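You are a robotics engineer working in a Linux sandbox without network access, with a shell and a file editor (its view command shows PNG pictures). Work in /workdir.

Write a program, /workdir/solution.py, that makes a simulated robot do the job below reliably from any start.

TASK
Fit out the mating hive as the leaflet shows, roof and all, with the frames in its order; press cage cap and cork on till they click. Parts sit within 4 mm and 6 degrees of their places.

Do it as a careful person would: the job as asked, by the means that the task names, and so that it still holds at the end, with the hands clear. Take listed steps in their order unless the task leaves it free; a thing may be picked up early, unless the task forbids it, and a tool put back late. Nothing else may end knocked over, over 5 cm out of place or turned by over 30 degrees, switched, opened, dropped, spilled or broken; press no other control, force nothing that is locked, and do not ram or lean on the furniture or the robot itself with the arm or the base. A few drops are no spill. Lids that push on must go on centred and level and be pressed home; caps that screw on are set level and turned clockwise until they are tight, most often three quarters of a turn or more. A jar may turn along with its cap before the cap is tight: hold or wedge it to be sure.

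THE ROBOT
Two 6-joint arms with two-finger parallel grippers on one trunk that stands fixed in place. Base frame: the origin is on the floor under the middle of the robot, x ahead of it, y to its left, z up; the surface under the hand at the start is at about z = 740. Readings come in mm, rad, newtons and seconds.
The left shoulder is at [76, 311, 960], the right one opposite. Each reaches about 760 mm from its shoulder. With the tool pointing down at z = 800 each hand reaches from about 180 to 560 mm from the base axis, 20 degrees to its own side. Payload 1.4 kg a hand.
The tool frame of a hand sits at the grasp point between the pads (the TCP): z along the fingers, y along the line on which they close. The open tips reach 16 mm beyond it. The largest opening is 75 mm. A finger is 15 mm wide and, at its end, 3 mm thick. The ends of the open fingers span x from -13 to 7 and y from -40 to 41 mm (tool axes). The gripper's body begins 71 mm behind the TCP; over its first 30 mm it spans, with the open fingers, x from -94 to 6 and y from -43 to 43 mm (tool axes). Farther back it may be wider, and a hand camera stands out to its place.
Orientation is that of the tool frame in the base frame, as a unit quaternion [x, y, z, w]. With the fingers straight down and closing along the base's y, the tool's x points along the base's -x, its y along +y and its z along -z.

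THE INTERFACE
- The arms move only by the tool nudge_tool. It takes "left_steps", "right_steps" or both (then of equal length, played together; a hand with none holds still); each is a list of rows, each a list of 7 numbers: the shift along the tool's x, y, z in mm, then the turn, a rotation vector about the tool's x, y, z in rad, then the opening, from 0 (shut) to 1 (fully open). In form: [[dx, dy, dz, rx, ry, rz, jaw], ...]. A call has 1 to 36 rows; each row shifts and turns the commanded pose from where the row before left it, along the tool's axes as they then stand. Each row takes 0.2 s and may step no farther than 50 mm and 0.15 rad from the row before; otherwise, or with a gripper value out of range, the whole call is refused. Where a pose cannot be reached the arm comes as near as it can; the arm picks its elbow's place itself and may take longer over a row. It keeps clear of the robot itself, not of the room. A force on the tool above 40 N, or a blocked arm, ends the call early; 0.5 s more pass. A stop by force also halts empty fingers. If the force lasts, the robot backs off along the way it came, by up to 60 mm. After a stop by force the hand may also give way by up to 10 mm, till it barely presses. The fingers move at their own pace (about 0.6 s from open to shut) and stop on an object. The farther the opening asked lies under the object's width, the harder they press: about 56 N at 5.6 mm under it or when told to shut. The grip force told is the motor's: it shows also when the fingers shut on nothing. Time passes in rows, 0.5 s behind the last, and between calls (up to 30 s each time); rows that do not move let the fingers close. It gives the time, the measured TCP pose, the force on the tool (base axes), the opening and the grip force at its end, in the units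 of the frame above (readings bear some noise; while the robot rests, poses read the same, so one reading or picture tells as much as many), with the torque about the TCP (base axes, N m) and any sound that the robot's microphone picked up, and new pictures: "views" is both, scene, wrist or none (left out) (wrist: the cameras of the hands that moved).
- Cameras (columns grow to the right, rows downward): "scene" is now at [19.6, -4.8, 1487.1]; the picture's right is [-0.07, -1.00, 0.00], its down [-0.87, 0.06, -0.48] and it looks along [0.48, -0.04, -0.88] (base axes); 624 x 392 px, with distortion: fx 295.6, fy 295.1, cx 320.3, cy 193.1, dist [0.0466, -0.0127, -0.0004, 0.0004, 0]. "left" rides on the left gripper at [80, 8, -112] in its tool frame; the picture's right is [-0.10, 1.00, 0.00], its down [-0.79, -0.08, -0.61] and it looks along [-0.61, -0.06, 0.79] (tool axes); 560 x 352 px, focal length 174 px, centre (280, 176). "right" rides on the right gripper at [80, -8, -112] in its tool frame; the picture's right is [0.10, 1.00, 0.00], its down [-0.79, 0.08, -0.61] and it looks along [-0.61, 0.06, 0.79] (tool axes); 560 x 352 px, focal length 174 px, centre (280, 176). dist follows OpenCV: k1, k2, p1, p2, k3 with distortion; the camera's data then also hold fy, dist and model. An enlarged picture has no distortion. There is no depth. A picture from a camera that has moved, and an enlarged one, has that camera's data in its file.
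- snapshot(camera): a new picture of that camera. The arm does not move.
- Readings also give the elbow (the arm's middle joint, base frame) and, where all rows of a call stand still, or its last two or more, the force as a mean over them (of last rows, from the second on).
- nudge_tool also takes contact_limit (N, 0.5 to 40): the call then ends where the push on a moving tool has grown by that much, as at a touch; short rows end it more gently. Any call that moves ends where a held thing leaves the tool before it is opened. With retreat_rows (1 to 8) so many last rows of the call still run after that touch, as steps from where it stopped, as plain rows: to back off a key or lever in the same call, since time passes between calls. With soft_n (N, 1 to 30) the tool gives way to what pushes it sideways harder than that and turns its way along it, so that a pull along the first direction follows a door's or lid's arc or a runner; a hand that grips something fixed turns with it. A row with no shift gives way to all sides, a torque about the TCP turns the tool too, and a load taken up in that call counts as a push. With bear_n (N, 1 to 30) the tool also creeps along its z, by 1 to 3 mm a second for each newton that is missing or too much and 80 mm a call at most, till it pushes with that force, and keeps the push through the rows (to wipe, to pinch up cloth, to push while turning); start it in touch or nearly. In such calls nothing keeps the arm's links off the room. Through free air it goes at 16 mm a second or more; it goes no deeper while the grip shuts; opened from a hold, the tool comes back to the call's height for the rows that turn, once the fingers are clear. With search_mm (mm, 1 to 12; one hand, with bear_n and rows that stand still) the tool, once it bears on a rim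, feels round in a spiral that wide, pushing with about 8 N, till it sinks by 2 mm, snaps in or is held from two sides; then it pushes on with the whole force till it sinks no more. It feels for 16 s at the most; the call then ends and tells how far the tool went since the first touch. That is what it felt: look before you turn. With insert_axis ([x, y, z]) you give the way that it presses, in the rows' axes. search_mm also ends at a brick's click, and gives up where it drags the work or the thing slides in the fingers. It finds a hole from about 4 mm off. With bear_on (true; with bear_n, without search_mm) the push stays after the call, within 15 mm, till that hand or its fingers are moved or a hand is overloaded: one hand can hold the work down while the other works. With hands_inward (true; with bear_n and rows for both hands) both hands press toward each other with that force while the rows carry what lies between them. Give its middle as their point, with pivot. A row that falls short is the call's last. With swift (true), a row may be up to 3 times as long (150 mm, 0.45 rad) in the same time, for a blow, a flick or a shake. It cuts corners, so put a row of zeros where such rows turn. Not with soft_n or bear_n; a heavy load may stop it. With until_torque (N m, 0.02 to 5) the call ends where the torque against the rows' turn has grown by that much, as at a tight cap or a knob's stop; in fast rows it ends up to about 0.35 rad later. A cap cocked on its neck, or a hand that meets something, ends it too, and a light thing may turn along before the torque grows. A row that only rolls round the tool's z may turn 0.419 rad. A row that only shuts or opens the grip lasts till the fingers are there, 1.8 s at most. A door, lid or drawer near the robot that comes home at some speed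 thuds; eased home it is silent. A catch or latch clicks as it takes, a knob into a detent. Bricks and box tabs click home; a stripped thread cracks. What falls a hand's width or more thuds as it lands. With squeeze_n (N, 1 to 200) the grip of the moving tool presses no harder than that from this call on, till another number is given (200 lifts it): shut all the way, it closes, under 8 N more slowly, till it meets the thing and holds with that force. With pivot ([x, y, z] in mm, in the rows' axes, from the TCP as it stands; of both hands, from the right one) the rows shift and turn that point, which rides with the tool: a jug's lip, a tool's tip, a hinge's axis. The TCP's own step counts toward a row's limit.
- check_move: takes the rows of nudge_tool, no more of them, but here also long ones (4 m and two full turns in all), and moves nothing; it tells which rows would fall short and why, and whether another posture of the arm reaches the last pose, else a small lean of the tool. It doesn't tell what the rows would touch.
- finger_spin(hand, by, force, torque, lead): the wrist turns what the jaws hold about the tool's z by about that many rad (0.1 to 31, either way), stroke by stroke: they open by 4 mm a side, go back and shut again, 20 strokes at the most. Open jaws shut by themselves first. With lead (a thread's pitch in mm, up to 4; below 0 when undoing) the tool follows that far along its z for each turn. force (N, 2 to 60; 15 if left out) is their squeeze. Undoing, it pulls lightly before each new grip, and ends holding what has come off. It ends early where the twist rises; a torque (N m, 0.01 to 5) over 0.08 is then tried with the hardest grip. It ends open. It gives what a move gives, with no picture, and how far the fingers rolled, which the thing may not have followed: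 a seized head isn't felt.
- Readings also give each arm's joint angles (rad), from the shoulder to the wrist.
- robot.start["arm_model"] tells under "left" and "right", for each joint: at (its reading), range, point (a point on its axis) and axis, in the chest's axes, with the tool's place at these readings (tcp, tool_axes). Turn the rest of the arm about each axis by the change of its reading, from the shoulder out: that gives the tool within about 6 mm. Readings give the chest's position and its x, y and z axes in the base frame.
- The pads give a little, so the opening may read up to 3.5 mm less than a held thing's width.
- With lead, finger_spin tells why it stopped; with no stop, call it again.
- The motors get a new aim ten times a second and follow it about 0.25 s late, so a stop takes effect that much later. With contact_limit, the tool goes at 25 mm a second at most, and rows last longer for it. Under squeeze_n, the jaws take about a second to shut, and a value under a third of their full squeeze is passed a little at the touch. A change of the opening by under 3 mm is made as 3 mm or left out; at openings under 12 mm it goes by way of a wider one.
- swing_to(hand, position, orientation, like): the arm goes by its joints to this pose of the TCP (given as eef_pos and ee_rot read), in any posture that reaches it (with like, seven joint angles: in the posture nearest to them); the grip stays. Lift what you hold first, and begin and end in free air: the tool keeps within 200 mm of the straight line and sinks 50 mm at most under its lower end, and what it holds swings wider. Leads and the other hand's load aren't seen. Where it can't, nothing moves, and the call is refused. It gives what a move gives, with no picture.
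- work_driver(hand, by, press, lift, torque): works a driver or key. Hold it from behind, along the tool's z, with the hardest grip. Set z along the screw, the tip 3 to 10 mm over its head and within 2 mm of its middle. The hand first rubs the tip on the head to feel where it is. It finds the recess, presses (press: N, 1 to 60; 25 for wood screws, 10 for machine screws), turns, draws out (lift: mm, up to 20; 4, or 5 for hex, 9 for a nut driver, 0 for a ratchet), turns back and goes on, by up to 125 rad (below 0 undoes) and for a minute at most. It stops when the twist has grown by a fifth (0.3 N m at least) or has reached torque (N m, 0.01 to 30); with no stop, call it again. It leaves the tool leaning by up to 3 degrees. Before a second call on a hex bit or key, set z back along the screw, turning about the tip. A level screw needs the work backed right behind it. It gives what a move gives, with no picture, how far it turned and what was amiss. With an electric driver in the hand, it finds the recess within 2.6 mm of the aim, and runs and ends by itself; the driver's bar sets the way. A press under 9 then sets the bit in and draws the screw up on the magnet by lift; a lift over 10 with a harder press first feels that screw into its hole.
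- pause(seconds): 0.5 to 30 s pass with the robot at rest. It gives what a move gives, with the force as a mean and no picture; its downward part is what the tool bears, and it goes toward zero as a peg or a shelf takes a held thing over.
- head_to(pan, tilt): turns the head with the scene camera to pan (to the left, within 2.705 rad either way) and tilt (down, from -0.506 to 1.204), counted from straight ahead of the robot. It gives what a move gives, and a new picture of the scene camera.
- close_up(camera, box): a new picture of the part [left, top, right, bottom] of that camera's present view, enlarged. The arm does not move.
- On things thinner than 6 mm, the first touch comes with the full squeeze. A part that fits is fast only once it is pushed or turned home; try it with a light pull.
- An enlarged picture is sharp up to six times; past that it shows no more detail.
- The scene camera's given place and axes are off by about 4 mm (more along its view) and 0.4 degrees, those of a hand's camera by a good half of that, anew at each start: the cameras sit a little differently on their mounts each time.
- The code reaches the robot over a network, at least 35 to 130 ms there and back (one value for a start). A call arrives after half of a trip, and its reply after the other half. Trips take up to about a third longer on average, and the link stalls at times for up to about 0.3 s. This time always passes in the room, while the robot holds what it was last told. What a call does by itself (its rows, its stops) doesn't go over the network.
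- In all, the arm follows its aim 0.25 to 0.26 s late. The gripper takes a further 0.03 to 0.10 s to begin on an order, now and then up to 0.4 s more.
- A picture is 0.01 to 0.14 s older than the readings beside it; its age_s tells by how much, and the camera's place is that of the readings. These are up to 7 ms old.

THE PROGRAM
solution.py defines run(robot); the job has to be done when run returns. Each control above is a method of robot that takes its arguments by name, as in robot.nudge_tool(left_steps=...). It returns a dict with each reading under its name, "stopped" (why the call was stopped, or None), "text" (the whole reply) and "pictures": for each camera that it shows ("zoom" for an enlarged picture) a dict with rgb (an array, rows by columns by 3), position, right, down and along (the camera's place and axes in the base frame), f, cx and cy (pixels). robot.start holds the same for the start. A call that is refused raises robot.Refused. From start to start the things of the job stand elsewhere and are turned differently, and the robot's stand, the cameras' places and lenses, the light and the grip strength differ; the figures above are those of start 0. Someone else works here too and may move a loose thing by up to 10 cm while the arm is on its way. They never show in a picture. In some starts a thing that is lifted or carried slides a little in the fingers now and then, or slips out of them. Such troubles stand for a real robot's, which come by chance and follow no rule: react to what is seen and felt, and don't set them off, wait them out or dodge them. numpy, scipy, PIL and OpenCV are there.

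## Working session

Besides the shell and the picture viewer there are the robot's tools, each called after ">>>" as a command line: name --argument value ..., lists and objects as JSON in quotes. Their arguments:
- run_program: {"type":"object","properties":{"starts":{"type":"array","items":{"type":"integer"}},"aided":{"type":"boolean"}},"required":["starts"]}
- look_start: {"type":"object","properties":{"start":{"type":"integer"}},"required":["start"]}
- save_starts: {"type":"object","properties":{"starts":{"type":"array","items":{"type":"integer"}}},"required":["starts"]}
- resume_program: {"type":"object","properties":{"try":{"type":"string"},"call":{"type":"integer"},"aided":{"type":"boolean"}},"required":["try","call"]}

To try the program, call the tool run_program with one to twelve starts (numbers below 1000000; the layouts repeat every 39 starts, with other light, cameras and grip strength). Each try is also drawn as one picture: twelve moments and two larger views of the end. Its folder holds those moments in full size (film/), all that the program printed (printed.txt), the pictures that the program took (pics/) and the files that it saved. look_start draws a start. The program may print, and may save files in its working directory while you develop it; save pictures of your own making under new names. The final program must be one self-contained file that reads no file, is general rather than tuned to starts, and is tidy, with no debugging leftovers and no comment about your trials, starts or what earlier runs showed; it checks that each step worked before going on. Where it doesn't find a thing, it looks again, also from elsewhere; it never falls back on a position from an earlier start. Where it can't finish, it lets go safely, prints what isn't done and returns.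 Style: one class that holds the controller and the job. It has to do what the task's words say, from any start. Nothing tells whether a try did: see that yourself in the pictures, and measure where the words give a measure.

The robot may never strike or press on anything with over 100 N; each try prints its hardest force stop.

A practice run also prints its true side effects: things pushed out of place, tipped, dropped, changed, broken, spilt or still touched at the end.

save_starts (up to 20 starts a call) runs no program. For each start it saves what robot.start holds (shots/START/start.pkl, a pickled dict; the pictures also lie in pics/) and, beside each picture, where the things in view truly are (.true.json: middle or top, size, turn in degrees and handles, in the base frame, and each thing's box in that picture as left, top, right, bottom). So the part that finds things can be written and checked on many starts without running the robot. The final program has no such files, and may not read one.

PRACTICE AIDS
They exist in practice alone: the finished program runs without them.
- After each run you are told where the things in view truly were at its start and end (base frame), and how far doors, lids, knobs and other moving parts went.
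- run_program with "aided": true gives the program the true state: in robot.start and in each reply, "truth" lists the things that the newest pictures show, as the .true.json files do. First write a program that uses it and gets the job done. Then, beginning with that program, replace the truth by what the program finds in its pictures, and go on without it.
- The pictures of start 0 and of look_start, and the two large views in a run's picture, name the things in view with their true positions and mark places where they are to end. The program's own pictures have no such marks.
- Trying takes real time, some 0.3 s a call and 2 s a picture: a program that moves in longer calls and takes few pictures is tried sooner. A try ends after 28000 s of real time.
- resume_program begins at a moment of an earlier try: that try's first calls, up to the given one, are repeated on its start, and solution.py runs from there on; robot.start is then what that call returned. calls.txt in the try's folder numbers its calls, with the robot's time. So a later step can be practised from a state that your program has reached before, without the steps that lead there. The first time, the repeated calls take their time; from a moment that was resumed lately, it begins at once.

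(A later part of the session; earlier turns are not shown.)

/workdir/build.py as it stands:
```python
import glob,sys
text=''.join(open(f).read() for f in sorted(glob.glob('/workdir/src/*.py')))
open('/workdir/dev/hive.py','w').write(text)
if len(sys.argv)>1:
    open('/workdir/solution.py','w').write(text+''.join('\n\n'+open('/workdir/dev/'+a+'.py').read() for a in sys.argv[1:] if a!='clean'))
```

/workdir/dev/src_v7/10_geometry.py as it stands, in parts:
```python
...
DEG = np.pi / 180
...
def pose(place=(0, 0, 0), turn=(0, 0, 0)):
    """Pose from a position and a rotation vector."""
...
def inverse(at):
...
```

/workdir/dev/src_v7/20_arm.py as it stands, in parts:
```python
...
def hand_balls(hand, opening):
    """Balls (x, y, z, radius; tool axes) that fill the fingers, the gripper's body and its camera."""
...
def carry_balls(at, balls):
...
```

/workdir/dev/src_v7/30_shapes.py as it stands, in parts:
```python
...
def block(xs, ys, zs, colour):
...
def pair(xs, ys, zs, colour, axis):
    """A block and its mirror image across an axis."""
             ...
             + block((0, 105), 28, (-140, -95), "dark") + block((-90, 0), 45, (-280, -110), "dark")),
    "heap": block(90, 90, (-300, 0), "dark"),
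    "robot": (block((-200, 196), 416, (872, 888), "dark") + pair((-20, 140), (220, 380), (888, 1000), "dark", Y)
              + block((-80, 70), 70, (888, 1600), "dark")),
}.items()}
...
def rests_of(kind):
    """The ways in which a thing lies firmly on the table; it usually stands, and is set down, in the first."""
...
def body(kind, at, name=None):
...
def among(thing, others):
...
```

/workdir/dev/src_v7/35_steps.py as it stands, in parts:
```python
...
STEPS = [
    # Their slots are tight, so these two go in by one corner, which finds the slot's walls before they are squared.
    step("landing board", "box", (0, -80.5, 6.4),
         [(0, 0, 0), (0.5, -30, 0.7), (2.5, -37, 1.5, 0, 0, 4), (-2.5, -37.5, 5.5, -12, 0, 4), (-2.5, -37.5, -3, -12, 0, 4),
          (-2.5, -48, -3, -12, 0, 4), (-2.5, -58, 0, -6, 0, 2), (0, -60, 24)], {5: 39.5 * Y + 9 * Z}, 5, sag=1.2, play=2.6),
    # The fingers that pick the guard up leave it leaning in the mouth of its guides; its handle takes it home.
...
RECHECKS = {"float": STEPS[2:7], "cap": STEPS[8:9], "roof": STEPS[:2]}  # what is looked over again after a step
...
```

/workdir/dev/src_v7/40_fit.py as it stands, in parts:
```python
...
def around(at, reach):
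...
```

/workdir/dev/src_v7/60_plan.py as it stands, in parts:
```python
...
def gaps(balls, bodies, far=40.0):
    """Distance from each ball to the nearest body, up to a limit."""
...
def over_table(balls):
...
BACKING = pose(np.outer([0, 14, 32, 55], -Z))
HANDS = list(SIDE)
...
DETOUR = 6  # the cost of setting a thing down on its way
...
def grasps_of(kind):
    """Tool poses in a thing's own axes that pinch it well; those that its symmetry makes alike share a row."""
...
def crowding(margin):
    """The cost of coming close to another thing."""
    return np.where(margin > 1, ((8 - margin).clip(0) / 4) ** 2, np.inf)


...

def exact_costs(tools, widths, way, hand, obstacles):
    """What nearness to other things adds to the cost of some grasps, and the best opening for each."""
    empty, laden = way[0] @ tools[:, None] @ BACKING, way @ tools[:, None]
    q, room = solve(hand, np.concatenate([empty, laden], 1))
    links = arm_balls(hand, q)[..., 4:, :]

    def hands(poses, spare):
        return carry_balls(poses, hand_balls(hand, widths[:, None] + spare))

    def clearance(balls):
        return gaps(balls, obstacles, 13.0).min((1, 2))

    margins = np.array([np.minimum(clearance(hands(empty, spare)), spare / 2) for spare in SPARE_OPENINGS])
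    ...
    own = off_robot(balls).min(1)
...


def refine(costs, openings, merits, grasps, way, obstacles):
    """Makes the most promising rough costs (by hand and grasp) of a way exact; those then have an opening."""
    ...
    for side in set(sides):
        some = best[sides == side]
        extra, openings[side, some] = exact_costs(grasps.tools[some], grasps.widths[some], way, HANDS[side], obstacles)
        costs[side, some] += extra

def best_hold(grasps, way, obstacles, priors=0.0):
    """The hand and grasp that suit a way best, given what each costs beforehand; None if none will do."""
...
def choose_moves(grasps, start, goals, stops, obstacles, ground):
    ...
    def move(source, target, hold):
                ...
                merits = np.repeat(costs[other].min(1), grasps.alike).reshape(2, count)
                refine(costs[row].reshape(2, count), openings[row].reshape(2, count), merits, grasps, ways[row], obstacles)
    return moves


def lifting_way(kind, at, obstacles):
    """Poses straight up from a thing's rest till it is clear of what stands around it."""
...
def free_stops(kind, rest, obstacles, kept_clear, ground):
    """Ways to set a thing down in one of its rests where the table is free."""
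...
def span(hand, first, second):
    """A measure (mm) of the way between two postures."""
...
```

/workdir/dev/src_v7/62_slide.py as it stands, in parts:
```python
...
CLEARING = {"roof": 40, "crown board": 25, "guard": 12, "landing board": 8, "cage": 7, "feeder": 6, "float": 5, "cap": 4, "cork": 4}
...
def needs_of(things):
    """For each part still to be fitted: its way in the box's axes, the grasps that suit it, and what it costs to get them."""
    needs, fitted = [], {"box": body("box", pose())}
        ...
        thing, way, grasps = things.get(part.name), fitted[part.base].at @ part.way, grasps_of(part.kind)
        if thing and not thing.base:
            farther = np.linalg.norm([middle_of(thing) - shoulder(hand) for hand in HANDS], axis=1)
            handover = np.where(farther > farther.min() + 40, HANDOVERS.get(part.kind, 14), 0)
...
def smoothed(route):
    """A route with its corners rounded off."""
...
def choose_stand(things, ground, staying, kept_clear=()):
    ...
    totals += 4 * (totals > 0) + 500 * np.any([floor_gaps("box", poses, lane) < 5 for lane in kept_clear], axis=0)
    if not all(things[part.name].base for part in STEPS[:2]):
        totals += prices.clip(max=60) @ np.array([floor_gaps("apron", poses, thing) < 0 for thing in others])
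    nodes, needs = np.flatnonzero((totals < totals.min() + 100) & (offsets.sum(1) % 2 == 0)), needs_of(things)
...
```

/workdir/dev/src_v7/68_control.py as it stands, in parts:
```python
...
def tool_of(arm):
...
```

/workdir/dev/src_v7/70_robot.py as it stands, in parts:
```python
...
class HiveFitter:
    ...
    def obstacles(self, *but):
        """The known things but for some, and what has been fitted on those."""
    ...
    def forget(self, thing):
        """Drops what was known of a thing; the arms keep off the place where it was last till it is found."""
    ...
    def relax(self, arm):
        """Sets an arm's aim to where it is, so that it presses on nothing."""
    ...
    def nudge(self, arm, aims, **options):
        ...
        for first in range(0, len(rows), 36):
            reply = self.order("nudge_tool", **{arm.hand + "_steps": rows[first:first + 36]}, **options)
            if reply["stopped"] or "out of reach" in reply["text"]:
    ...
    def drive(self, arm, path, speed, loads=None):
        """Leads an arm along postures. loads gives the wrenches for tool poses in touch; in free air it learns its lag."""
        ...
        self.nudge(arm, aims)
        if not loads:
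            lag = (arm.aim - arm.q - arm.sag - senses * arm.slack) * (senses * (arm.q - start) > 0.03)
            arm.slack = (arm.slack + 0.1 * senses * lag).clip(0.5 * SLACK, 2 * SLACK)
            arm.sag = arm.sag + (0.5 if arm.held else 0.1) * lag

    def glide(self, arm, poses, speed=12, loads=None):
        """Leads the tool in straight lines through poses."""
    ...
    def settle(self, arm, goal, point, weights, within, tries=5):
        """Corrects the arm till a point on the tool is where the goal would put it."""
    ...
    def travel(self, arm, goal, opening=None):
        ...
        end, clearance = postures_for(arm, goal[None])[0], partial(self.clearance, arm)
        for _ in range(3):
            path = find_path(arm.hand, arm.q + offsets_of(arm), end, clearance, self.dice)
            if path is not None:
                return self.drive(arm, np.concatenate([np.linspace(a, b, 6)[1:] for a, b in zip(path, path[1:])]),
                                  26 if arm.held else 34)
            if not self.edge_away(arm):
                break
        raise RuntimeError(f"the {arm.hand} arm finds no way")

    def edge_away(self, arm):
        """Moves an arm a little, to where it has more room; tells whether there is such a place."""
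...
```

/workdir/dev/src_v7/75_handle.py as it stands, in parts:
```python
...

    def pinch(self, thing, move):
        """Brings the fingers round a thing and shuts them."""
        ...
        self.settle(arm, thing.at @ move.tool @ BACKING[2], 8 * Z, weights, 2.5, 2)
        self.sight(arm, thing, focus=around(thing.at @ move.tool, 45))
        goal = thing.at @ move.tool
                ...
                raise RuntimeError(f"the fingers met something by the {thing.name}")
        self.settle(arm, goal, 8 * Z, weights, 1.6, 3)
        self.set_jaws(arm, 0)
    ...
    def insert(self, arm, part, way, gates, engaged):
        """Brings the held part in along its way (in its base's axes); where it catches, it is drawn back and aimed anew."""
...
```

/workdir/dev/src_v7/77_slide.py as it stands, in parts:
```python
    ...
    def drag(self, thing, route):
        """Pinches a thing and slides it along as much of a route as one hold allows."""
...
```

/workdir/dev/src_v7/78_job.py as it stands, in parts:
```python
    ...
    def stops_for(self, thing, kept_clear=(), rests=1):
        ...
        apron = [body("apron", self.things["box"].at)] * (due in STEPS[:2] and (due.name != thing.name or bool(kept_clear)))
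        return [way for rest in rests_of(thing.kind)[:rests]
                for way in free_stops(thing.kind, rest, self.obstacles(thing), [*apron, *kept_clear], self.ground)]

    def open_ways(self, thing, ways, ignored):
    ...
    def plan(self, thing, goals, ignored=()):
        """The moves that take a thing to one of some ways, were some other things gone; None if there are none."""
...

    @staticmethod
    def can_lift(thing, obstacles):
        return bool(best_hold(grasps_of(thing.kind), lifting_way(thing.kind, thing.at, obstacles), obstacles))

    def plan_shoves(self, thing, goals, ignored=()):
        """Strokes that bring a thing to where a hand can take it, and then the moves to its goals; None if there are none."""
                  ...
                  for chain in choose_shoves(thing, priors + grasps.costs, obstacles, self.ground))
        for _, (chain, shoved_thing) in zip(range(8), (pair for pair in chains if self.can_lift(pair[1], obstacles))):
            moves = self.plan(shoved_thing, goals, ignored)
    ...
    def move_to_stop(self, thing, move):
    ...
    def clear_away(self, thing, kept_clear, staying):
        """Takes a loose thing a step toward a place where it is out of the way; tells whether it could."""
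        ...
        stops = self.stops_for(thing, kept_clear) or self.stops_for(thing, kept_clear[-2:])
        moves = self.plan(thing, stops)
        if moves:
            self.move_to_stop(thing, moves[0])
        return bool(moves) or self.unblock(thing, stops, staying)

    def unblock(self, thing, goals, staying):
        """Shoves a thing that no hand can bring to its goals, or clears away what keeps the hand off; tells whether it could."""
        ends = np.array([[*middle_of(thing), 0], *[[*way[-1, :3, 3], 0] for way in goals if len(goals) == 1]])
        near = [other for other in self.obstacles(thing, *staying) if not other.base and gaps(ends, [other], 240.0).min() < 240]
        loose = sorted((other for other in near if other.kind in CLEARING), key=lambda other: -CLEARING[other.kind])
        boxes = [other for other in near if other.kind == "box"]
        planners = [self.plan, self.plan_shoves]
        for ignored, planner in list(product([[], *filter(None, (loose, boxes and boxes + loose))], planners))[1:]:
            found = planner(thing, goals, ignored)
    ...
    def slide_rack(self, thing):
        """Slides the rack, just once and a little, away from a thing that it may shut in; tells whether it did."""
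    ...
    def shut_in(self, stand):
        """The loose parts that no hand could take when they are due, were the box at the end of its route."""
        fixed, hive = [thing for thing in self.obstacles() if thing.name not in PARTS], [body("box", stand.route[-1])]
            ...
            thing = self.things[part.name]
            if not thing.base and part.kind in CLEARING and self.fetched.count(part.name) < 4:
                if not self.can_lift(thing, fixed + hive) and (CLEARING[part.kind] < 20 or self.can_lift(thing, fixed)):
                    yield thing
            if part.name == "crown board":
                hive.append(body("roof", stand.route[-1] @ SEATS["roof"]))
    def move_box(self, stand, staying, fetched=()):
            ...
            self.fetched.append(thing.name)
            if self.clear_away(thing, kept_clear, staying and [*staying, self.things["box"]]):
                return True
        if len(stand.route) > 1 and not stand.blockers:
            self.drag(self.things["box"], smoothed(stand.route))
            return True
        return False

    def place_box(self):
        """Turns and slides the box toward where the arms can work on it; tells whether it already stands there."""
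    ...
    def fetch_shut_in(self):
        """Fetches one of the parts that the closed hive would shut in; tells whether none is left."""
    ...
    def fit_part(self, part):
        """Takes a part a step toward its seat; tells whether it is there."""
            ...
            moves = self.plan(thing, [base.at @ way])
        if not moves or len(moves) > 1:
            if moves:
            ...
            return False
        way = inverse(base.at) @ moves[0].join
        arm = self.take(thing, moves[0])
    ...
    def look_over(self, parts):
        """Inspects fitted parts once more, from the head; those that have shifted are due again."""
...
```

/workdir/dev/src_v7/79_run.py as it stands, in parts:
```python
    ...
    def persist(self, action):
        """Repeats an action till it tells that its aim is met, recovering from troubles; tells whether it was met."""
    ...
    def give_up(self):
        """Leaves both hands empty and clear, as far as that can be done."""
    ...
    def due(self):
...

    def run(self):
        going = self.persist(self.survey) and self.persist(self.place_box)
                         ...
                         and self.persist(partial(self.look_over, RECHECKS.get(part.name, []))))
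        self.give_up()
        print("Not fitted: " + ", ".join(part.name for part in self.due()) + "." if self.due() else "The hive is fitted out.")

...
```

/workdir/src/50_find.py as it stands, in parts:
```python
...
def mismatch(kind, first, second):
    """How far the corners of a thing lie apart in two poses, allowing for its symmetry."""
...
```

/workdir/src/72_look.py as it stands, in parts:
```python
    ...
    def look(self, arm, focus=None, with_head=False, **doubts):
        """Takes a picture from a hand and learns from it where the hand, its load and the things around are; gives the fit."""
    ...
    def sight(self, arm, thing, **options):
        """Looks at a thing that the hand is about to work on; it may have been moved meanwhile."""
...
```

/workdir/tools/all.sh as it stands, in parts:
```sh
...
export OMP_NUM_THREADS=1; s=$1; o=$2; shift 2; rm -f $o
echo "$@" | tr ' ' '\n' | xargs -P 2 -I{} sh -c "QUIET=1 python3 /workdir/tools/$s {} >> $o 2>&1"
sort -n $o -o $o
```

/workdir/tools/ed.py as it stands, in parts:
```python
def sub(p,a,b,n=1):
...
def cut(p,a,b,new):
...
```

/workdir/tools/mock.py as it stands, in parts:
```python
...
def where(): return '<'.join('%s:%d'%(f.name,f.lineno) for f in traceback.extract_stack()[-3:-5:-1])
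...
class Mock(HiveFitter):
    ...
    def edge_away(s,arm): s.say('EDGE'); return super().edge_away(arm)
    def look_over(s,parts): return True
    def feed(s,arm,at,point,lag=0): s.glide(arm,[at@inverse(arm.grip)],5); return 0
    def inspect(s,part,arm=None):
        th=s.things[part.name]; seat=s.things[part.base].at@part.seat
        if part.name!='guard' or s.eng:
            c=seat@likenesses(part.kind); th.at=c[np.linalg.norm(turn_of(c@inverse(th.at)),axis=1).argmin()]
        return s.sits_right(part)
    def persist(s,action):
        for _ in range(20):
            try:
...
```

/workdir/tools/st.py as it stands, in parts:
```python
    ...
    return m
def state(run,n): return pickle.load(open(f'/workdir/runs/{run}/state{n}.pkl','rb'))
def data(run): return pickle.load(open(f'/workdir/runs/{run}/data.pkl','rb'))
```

```bash
cd /workdir; cat > /tmp/e.py <<'E'
import sys; sys.path[:0]=['/workdir/tools','/workdir']
from ed import *
# --- robot model and phantom shapes
sub('30_shapes.py','''              + block((-80, 70), 70, (888, 1600), "dark")),''','''              + block((-80, 70), 70, (888, 1600), "dark") + block((-200, 160), 440, (820, 888), "dark")),''')
sub('30_shapes.py','''    "heap": block''','''    "berth": block(205, 165, (0, 100), "table"),
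    "heap": block''')
# --- costs
sub('60_plan.py','''    return np.where(margin > 1, ((8 - margin).clip(0) / 4) ** 2, np.inf)''','''    return np.where(margin > 1, ((8 - margin).clip(0) / 4) ** 2 + (3.5 - margin).clip(0) ** 2, np.inf)''')
sub('60_plan.py','''def exact_costs(tools, widths, way, hand, obstacles):
    """What nearness to other things adds to the cost of some grasps, and the best opening for each."""''','''def exact_costs(tools, widths, way, hand, obstacles, doubt):
    """What nearness to other things adds to the cost of some grasps, and the best opening for each; the way may be off by doubt."""''')
sub('60_plan.py','''        return gaps(balls, obstacles, 13.0).min((1, 2))
''','''        return gaps(balls, obstacles, 13.0 + doubt).min((1, 2)) - doubt
''')
sub('60_plan.py','''def refine(costs, openings, merits, grasps, way, obstacles):''','''def refine(costs, openings, merits, grasps, way, obstacles, doubt=0):''')
sub('60_plan.py','''grasps.widths[some], way, HANDS[side], obstacles)''','''grasps.widths[some], way, HANDS[side], obstacles, doubt)''')
sub('60_plan.py','''merits, grasps, ways[row], obstacles)
    return moves
''','''merits, grasps, ways[row], obstacles,
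                       4 * (row > ends[-1]))
    return moves


def price(moves):
    return sum(move.cost + DETOUR for move in moves) - DETOUR if moves else np.inf


def lifting_cost(thing, obstacles):
    hold = best_hold(grasps_of(thing.kind), lifting_way(thing.kind, thing.at, obstacles), obstacles)
    return hold.cost if hold else np.inf


def roomiest(tool, hand, opening, obstacles):
    """A pose just beside a grasp, to which the open fingers have the most room on their way."""
    shifts = np.array(list(product(range(-6, 7, 2), range(-3, 4), [0])))
    balls = carry_balls((tool @ pose(shifts))[:, None] @ pose(np.outer(range(0, 33, 4), -Z)), hand_balls(hand, opening))
    margins = np.minimum(gaps(balls, obstacles, 7.0).min((1, 2)), over_table(balls).min(1) + 3)
    return tool @ pose(shifts[np.argmax(margins - 0.3 * np.linalg.norm(shifts, axis=1))])
''')
# --- pinch
cut('75_handle.py','''        self.sight(arm, thing, focus=around(thing.at @ move.tool, 45))''','''        self.settle(arm, goal, 8 * Z, weights, 1.6, 3)''','''        for _ in range(3):
            self.sight(arm, thing, focus=around(thing.at @ move.tool, 45))
            goal = thing.at @ move.tool
            if self.reach_in(arm, roomiest(goal, arm.hand, arm.jaw, self.obstacles()), weights):
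                break
        else:
            raise RuntimeError(f"the fingers meet something by the {thing.name}")
''')
sub('75_handle.py','''    def pinch(self, thing, move):''','''    def reach_in(self, arm, goal, weights):
        """Brings the open fingers straight to a pose; where they meet something, draws them back. Tells whether they got there."""
        self.settle(arm, goal @ BACKING[2], 8 * Z, weights, 1.6, 4)
        for back in (22, 11, 0):
            target = goal @ pose(-back * Z)
            self.glide(arm, [target], 6, no_loads)
            if (inverse(target) @ tool_of(arm))[2, 3] < -7:
                self.relax(arm)
                self.glide(arm, [tool_of(arm) @ pose((back - 26) * Z)], 6, no_loads)
                return False
            if back > 20:
                self.settle(arm, target, 8 * Z, weights, 2, 2)
        return True

    def pinch(self, thing, move):''')
# --- job
sub('78_job.py','''        return [way for rest in rests_of(thing.kind)[:rests]
                for way in free_stops(thing.kind, rest, self.obstacles(thing), [*apron, *kept_clear], self.ground)]''','''        return [way for rest in rests_of(thing.kind)[:rests]
                for way in free_stops(thing.kind, rest, self.obstacles(thing), [*apron, *kept_clear], self.ground)
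                if mismatch(thing.kind, way[0], thing.at) > 25]''')
cut('78_job.py','''    @staticmethod
    def can_lift''','''    def plan_shoves''','')
sub('78_job.py','''if self.can_lift(pair[1], obstacles))''','''if lifting_cost(pair[1], obstacles) < np.inf)''')
sub('78_job.py','''        moves = self.plan(thing, stops)
        if moves:
            self.move_to_stop(thing, moves[0])
        return bool(moves) or self.unblock(thing, stops, staying)

    def unblock(self, thing, goals, staying):
        """Shoves a thing that no hand can bring to its goals, or clears away what keeps the hand off; tells whether it could."""
''','''        moves = self.plan(thing, stops)
        if self.unblock(thing, stops, moves, staying):
            return True
        if moves:
            self.move_to_stop(thing, moves[0])
        return bool(moves)

    def unblock(self, thing, goals, moves, staying):
        """Clears away what keeps the hand off a thing, or shoves that, if the moves to its goals are poor or none; tells whether it did."""
        limit = price(moves) - DETOUR - 3
        if limit < 4:
            return False
''')
sub('78_job.py','''        planners = [self.plan, self.plan_shoves]
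''','''
        def better_moves(*arguments):
            others = self.plan(*arguments)
            return others if price(others) < limit else None

        planners = [better_moves] if moves else [self.plan, self.plan_shoves]
''')
sub('78_job.py','''            if not thing.base and part.kind in CLEARING and self.fetched.count(part.name) < 4:
                if not self.can_lift(thing, fixed + hive) and (CLEARING[part.kind] < 20 or self.can_lift(thing, fixed)):
                    yield thing
''','''            if not thing.base and part.kind in CLEARING and self.fetched.count(part.name) < 5:
                if lifting_cost(thing, fixed + hive) > min(lifting_cost(thing, fixed) + 9, 99 if CLEARING[part.kind] < 20 else np.inf):
                    yield thing
''')
sub('78_job.py','''        """The loose parts that no hand could take when''','''        """The loose parts that a hand could hardly take when''')
sub('78_job.py','''            if self.clear_away(thing, kept_clear, staying and''','''            berth = [body("berth", stand.route[-1])] * among(thing, fetched)
            if self.clear_away(thing, berth + kept_clear, staying and''')
sub('78_job.py','''            self.drag(self.things["box"], smoothed(stand.route))
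''','''            self.drag(self.things["box"], smoothed(stand.route))
            self.look_over(STEPS[:2])
''')
cut('78_job.py','''        if not moves or len(moves) > 1:''','''        way = inverse(base.at) @ moves[0].join''','''        if not (engaged and moves) and self.unblock(thing, [base.at @ way], moves, [self.things["box"]]):
            return False
        if not moves or len(moves) > 1:
            if moves:
                self.move_to_stop(thing, moves[0])
            elif not self.slide_rack(thing) and (self.things["crown board"].base or self.place_box()):
                self.forget(thing)
                raise RuntimeError(f"no hand can bring the {part.name} to its place")
            return False
''')
sub('62_slide.py','''        if thing and not thing.base:
            farther''','''        if thing and (not thing.base or part in STEPS[:2]):
            farther''')
sub('62_slide.py','''    """For each part still to be fitted: its way''','''    """For each part still to be fitted or apt to work loose: its way''')
sub('62_slide.py','''    if not all(things[part.name].base for part in STEPS[:2]):
        totals += prices''','''    if not all(things[part.name].base for part in STEPS[:2]):
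        totals += prices''')
cut('79_run.py','''    def run(self):''','''        self.give_up()
        print(''','''    def advance(self):
        """Takes the next part a step toward its seat; tells whether it is there."""
        return all((part.name != "crown board" or self.fetch_shut_in()) and self.fit_part(part)
                   and self.look_over(RECHECKS.get(part.name, [])) for part in self.due()[:1])

    def run(self):
        going = self.persist(self.survey) and self.persist(self.place_box)
        for _ in range(len(STEPS) + 8):
            going = going and self.persist(self.advance)
''')
# --- travel
sub('70_robot.py','''            if path is not None:
                return self.drive(arm, np.concatenate([np.linspace(a, b, 6)[1:] for a, b in zip(path, path[1:])]),
                                  26 if arm.held else 34)
''','''            if path is not None:
                return self.thread(arm, np.concatenate([np.linspace(a, b, 13)[1:] for a, b in zip(path, path[1:])]))
''')
sub('70_robot.py','''    def edge_away(self, arm):''','''    def thread(self, arm, path):
        """Leads an arm along a path; before a narrow end it looks where it truly is, and slows down."""
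        margins, speed = self.clearance(arm, path), 26 if arm.held else 34
        roomy = np.flatnonzero(margins > 18)
        if margins[-1] < 10 and len(roomy):
            self.drive(arm, path[:roomy[-1] + 1], speed)
            self.look(arm)
            path, speed = path[roomy[-1] + 1:], 12
        self.drive(arm, path, speed)

    def edge_away(self, arm):''')
sub('70_robot.py','''        if not loads:
            lag =''','''        if not loads:
            if span(arm.hand, arm.q, path[-1]) > 60 + 60 * bool(arm.held):
                self.relax(arm)
                raise RuntimeError(f"the {arm.hand} arm is held back")
            lag =''')
E
python3 /tmp/e.py; python3 build.py; cd tools; cat > /tmp/a.py <<'E'
import sys; sys.path.insert(0,'/workdir/tools')
from st import *
rows=[]
for run in ['030_start%d'%k for k in (0,13,20,21,28,4,5,9)]+['029_start%d'%k for k in (0,20,29,9)]:
    try: D=data(run)['log']
    except Exception: continue
    for p,l,nx in zip(D,D[1:],D[2:]):
        if l[1]!='nudge_tool': continue
        for h in HANDS:
            aim,q,op,held,sag,slack,F,T=l[2][h]
            if span(h,q,p[2][h][1])>120 and not(nx[1]=='nudge_tool' and np.allclose(nx[2][h][0],aim) and span(h,q,nx[2][h][1])>10):
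                lag=aim-q-sag; lag=np.sign(lag)*(np.abs(lag)-slack).clip(0)
                rows.append((span(h,q,q+lag),np.abs(lag).max()/DEG,held,run,l[0],nx[1]))
for held in (0,1):
    R=sorted([r for r in rows if bool(r[2])==held],reverse=True,key=lambda r:r[0]); print(len(R),np.percentile([r[0] for r in R],[50,90,99]).round(1))
    for r in R[:10]: print('  %.0f %.1f'%r[:2],*r[2:])
E
python3 /tmp/a.py; cat all.sh
```

```text
747 [ 2.9  6.9 29.8]
  94 8.9 None 030_start9 46 snapshot
  46 7.3 None 030_start5 1105 swing_to
  44 5.8 None 030_start9 150 swing_to
  41 7.0 None 030_start5 1124 swing_to
  40 6.1 None 030_start5 1085 swing_to
  36 5.3 None 030_start28 325 swing_to
  33 4.8 None 030_start0 94 swing_to
  31 3.3 None 030_start28 82 swing_to
  29 4.3 None 030_start4 205 swing_to
  26 5.2 None 030_start4 232 swing_to
249 [  3.7   8.6 104.7]
  444 42.3 guard 030_start4 400 swing_to
  122 15.4 guard 030_start0 664 swing_to
  111 9.0 guard 030_start0 418 swing_to
  98 10.9 landing board 029_start9 272 swing_to
  65 5.9 guard 030_start0 493 swing_to
  47 5.2 guard 030_start0 456 swing_to
  44 5.6 guard 030_start0 382 swing_to
  37 4.4 second brood frame 030_start20 326 swing_to
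  21 2.6 crown board 030_start20 561 snapshot
  19 2.2 guard 030_start21 807 nudge_tool
#!/bin/bash
# all.sh script out starts...
export OMP_NUM_THREADS=1; s=$1; o=$2; shift 2; rm -f $o
echo "$@" | tr ' ' '\n' | xargs -P 2 -I{} sh -c "QUIET=1 python3 /workdir/tools/$s {} >> $o 2>&1"
sort -n $o -o $o
```

```bash
cd /workdir; python3 - <<'E'
import sys; sys.path[:0]=['/workdir/tools','/workdir']
from ed import *
sub('70_robot.py','> 60 + 60 * bool(arm.held)','> 45 + 35 * bool(arm.held)')
sub('/workdir/tools/mock.py','''    def look_over(s,parts): return True''','''    def look_over(s,parts): return True
    def unblock(s,thing,goals,moves,staying):
        t=time.time(); n=len(s.ev); r=super().unblock(thing,goals,moves,staying)
        if moves and r: s.ev.insert(n,'<%s%.0f>'%(thing.name[:3],price(moves)))
        return r''')
sub('/workdir/tools/mock.py','''    def persist(s,action):
        for _ in range(20):''','''    def persist(s,action):
        for _ in range(24):''')
E
python3 build.py; nproc; cp /tmp/m.txt /tmp/m_old.txt; cut -c1-260 /tmp/m_old.txt; cd tools; (nohup ./all.sh mock.py /tmp/m.txt $(seq 0 38) >/dev/null 2>&1 &)
```

```text
2
0 275s sim838 looks93 stop(cork,r2) draw(landi,l60,-0) shove(landi,l60,-23) shove(guard,l40,18) drag(box) stop(feede,l4) stop(landi,l14) lan:l14 shove(guard,l60,38) gua:l11 gua:l14 fou:l5 bro:l4 sec:l4 hon:l4 fee:l5 flo:r13 cro:r3 stop(cage,l16) cag:l4 cor:r3 
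1 485s sim309 looks34 stop(float,l4) drag(box) draw(landi,r120,0) drag(box) stop(cap,r9) stop(landi,r10) stop(landi,r5) lan:r9 drag(rack) drag(box) FAIL(no hand can bring the guard to its place)
2 505s sim948 looks104 stop(cork,r4) stop(float,l4) drag(box) shove(guard,l60,41) stop(guard,r6) stop(cap,r8) drag(box) stop(landi,l2) lan:l12 stop(guard,r7) gua:r5 gua:r2 fou:l12 bro:l13 sec:l11 hon:l12 fee:l14 flo:l8 cro:r2 stop(cage,l16) cag:l4 cor:r3 cap:r
3 238s sim294 looks32 stop(float,l5) stop(cap,r4) drag(box) stop(landi,l11) lan:r3 stop(feede,l1) gua:l5 drag(rack) FAIL(no hand can bring the guard to its place)
4 241s sim1038 looks109 stop(feede,r2) stop(cap,r3) stop(cork,l2) draw(landi,l40,0) draw(guard,l40,-0) shove(guard,l20,-3) draw(guard,l40,0) draw(guard,l120,0) drag(box) drag(box) lan:l10 draw(guard,l40,0) draw(guard,l120,0) shove(guard,l120,69) stop(guard,l8)
5 235s sim1017 looks114 stop(feede,r1) drag(box) drag(box) stop(float,l3) shove(landi,l60,-13) stop(landi,l12) stop(landi,l5) lan:l12 drag(rack) shove(guard,l80,-52) shove(guard,l100,-49) stop(guard,l7) gua:l9 gua:r2 fou:l16 bro:l13 sec:l12 hon:l11 fee:r4 flo:
6 248s sim989 looks104 stop(float,l3) stop(feede,l4) drag(box) shove(guard,l40,-22) shove(guard,l20,-5) shove(guard,l20,3) shove(guard,l40,-20) shove(guard,l40,-18) stop(guard,l18) drag(box) draw(landi,l100,-0) shove(landi,l20,3) stop(landi,l15) lan:l19 gua:l9
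7 201s sim1013 looks112 stop(float,l2) shove(landi,l80,21) stop(cage,l9) stop(cage,r2) shove(guard,l40,10) shove(guard,l20,3) draw(guard,l100,-0) drag(box) drag(box) stop(landi,l12) lan:l17 shove(guard,l60,38) stop(guard,l11) gua:l9 gua:r2 fou:l7 bro:l7 sec:l7
8 204s sim985 looks104 draw(landi,l80,-0) draw(landi,l40,-0) drag(box) stop(feede,l3) stop(landi,l9) lan:l13 stop(guard,l10) gua:l8 gua:r3 fou:l12 bro:r10 stop(secon,l2) sec:r5 stop(honey,l2) hon:r5 fee:l16 stop(cork,r7) stop(float,r10) flo:r6 cro:r4 cag:l10 c
9 61s sim792 looks88 stop(cork,r17) drag(box) stop(feede,l1) stop(landi,l3) lan:l11 gua:l6 gua:l9 fou:l11 stop(brood,l2) bro:l4 sec:l4 hon:l4 fee:l3 stop(float,l6) flo:l3 cro:r1 cag:l4 cor:r3 cap:r6 roo:r3
10 115s sim1061 looks122 stop(cap,r3) HIT(box -2 travel:1938<pinch:2257) stop(landi,r4) drag(box) stop(feede,l1) stop(landi,r2) lan:r9 stop(guard,l5) gua:l8 gua:r1 stop(found,l3) fou:l9 stop(brood,l3) bro:l10 stop(secon,l3) sec:r8 stop(honey,l3) hon:r4 fee:l10
11 53s sim572 looks61 stop(float,l20) drag(box) stop(landi,r3) lan:r2 gua:l7 gua:r2 fou:l3 bro:l3 sec:l3 hon:l4 fee:l5 flo:l4 cro:r4 drag(rack) FAIL(no hand can bring the cage to its place)
12 174s sim869 looks98 stop(float,r4) stop(cap,r3) drag(box) stop(cork,r1) stop(cage,r12) drag(box) lan:l13 gua:l8 gua:r1 fou:l9 bro:l8 sec:l10 hon:l9 fee:l9 flo:r4 cro:r9 cag:r9 shove(roof,r100,1) draw(cork,r100,0) stop(cork,r8) cor:r3 draw(cap,r80,0) cap:r5 
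13 168s sim879 looks98 stop(landi,l10) draw(guard,l120,-0) drag(box) stop(cork,l4) stop(landi,l9) lan:l11 stop(guard,l6) gua:l8 gua:r1 fou:l13 bro:l15 sec:l14 stop(honey,l3) hon:r5 fee:r8 flo:r6 stop(crown,r7) cro:r3 cag:l14 cor:l14 cap:r6 shove(roof,r120,21) 
14 98s sim907 looks97 stop(cork,r1) drag(box) stop(cage,r3) stop(landi,l12) lan:r4 gua:l8 gua:r1 stop(found,l2) fou:l11 bro:r10 stop(secon,l2) sec:r4 stop(honey,l2) hon:r4 fee:r9 flo:r7 stop(crown,r3) cro:r2 cag:r6 cor:r3 cap:r5 roo:r9
15 228s sim786 looks84 stop(feede,l1) stop(float,l3) draw(guard,l100,-0) shove(guard,l80,56) drag(box) lan:r10 stop(guard,l13) gua:l5 gua:r1 fou:l4 bro:l3 sec:l3 hon:l3 fee:l3 flo:l4 cro:r2 cag:l7 cor:r8 cap:r6 roo:r3
16 436s sim317 looks42 stop(float,l5) stop(feede,l3) drag(box) draw(cage,r20,-0) stop(cage,r27) stop(cap,r3) stop(cap,r3) stop(cap,r3) stop(cap,r3) drag(box) drag(rack) drag(box) FAIL(no hand can bring the landing board to its place)
17 250s sim825 looks89 draw(landi,l80,-0) drag(box) drag(box) stop(cork,r4) stop(landi,l13) lan:l11 gua:l8 gua:r1 fou:l7 bro:l7 sec:l7 hon:l7 stop(feede,r17) fee:r7 flo:r7 cro:r2 cag:l10 cor:r3 cap:r7 shove(roof,r100,-19) roo:r10
18 173s sim870 looks93 stop(float,r3) stop(cork,l1) draw(landi,l40,-0) drag(box) stop(cap,r4) stop(landi,l12) stop(landi,l4) lan:l10 gua:l8 gua:r2 fou:l7 bro:l7 sec:l7 hon:l7 fee:l7 flo:r5 cro:r7 cag:l6 cor:l8 cap:r6 shove(roof,r80,12) roo:r10
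19 139s sim769 looks85 stop(float,l4) stop(cork,r2) shove(guard,l60,-29) shove(guard,l80,-51) drag(box) stop(landi,l7) lan:l8 gua:l5 gua:l4 fou:l6 bro:l4 sec:l3 hon:l3 fee:l4 flo:l3 cro:r6 cag:l3 cor:l4 cap:l6 roo:r6
20 93s sim792 looks89 stop(float,r3) shove(guard,l40,22) drag(box) stop(feede,l2) lan:l3 shove(guard,l20,2) stop(guard,l10) gua:l9 gua:l1 fou:l13 bro:l5 sec:l4 hon:l3 fee:l5 flo:r4 cro:r2 cag:l4 stop(cork,l10) cor:l4 cap:l7 roo:r3
21 161s sim903 looks97 stop(float,l2) stop(cork,r2) shove(guard,l60,24) stop(guard,l8) stop(guard,l10) drag(box) stop(landi,l18) stop(landi,l5) lan:l13 gua:l10 gua:r2 fou:l7 bro:l7 sec:l7 hon:l7 fee:l7 flo:l8 cro:r3 cag:l7 cor:r4 cap:r7 shove(roof,r120,-17) ro
22 150s sim815 looks89 stop(float,l3) shove(guard,l60,-37) drag(box) stop(landi,l3) lan:l12 stop(guard,l16) stop(guard,l5) gua:l8 gua:l12 fou:l4 bro:l4 sec:l4 hon:l4 fee:l4 flo:l4 cro:r2 cag:l4 cor:r12 cap:r7 shove(roof,r80,12) roo:r7
23 139s sim798 looks87 stop(float,r4) shove(guard,l80,54) drag(box) stop(cap,r3) stop(landi,l2) lan:l4 stop(guard,l11) gua:l8 gua:l5 fou:l4 bro:l3 sec:l5 hon:l4 fee:l5 flo:r8 cro:r13 cag:l5 cor:l5 cap:r5 roo:r10
24 73s sim800 looks85 stop(cap,l4) drag(box) stop(landi,l2) stop(landi,l6) stop(landi,r2) lan:r4 gua:l11 gua:r3 fou:l4 bro:l3 sec:l4 hon:l4 fee:l6 flo:r8 cro:r2 cag:l23 cor:r12 cap:l5 roo:r8
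25 55s sim737 looks76 stop(feede,l1) drag(box) stop(float,l2) lan:l14 gua:l19 gua:r1 fou:l13 bro:l12 sec:l12 hon:l12 fee:l7 flo:l8 cro:r3 cag:l7 cor:r7 cap:r13 roo:r3
26 119s sim737 looks80 stop(float,r2) shove(guard,l60,-37) drag(box) stop(landi,r8) lan:r6 gua:l6 gua:r2 fou:l5 bro:l4 sec:l3 hon:l5 fee:l4 flo:r4 cro:r2 cag:l14 cor:l8 cap:r5 roo:r3
27 357s sim1013 looks115 stop(cap,r3) draw(guard,l120,-0) shove(guard,l100,-64) stop(cap,r3) stop(cap,r3) stop(cap,r3) drag(box) stop(float,l2) shove(landi,l40,-12) stop(landi,l11) lan:l13 shove(guard,l80,-42) shove(guard,l20,2) shove(guard,l20,-1) stop(guard,
28 388s sim951 looks103 stop(float,l2) stop(cap,r3) stop(cork,r2) draw(landi,l40,-0) draw(guard,l40,0) shove(guard,l40,-22) shove(guard,l40,-21) drag(box) stop(landi,l10) lan:l13 stop(guard,l13) gua:l11 gua:r4 fou:l7 bro:l7 sec:l6 hon:l5 fee:l5 flo:l6 stop(cro
29 92s sim770 looks86 stop(float,r4) drag(box) stop(landi,l7) stop(landi,l2) lan:l10 gua:l8 gua:r1 fou:l7 bro:l10 sec:l7 hon:l8 fee:l11 flo:r3 cro:r2 stop(cage,l3) cag:l6 cor:r3 cap:r8 roo:r3
30 217s sim835 looks92 stop(cork,l2) draw(guard,l20,0) shove(guard,l40,13) shove(guard,l40,8) shove(guard,l100,33) drag(box) stop(landi,l7) lan:r2 stop(guard,l16) gua:l5 gua:r2 fou:l4 bro:l3 sec:l3 hon:l4 fee:l4 flo:l4 cro:r4 cag:l16 cor:l3 cap:l5 shove(roof,r
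31 72s sim925 looks101 stop(float,r11) stop(cap,r3) stop(cork,r5) drag(box) stop(landi,l2) lan:l10 gua:l9 gua:r4 stop(found,l2) fou:l7 stop(brood,l2) bro:r6 stop(secon,l2) sec:r5 stop(honey,l2) hon:r4 fee:l9 flo:r3 cro:r4 cag:l4 cor:r3 cap:r5 roo:r2
32 90s sim868 looks97 stop(landi,l2) stop(cork,l1) drag(box) drag(box) stop(landi,l5) stop(landi,r2) lan:r2 stop(guard,l5) gua:l5 gua:r1 fou:l13 bro:l12 sec:l12 stop(honey,l4) hon:l4 fee:l10 flo:r5 cro:r1 cag:l9 cor:l3 cap:r5 roo:r3
33 118s sim859 looks90 stop(float,l8) drag(box) drag(box) stop(landi,l6) lan:r9 shove(guard,l80,46) stop(guard,l13) gua:l6 gua:r2 fou:l4 bro:l3 sec:l6 hon:l4 fee:l3 flo:l4 cro:r5 cag:l4 stop(cork,r8) cor:l5 cap:l13 roo:r3
34 163s sim929 looks102 stop(float,r2) stop(cap,l4) shove(guard,l20,5) drag(box) stop(cork,r3) stop(cage,l13) stop(landi,l6) lan:l14 shove(guard,l60,24) stop(guard,l12) gua:l8 gua:r7 fou:l15 bro:l14 sec:l12 stop(honey,l2) hon:r4 fee:r12 flo:r3 cro:r2 cag:l5 co
35 63s sim733 looks80 stop(float,r3) drag(box) stop(landi,l2) lan:l15 stop(guard,l11) gua:l8 gua:l14 fou:l4 bro:l4 sec:l3 hon:l3 fee:l3 flo:r4 cro:r1 cag:l7 cor:r3 cap:r8 roo:r15
36 180s sim887 looks94 stop(float,r2) stop(cork,r2) drag(box) draw(landi,r60,0) drag(box) draw(landi,l20,0) stop(landi,r12) stop(landi,r5) lan:r21 gua:l10 gua:r7 fou:l7 bro:l7 sec:l7 hon:l7 fee:l8 flo:r3 cro:r4 cag:l16 cor:r3 cap:r6 shove(roof,r80,2) roo:r10
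37 133s sim863 looks94 stop(float,r2) shove(guard,l40,-24) stop(guard,l5) stop(cork,l2) stop(cap,l3) drag(box) drag(box) stop(landi,l8) lan:r3 gua:l4 gua:r1 fou:l4 bro:l3 sec:l3 hon:l4 fee:l4 flo:r7 cro:r2 cag:l4 cor:l3 cap:l5 roo:r3
38 85s sim867 looks96 stop(cork,r2) draw(landi,l120,0) shove(guard,l60,27) drag(box) stop(float,r3) stop(cage,r5) draw(landi,l40,0) stop(landi,l15) HIT(feeder -1 glide:1904<pinch:2260) lan:l12 stop(guard,l5) gua:l8 gua:r1 fou:l8 bro:l8 sec:l9 hon:l11 fee:l11 f
```

```bash
cd /workdir; renice -n 15 -p $(pgrep -f "all.sh|xargs|mock.py") >/dev/null; python3 build.py hooks full
```

```text
bash: renice: command not found
```

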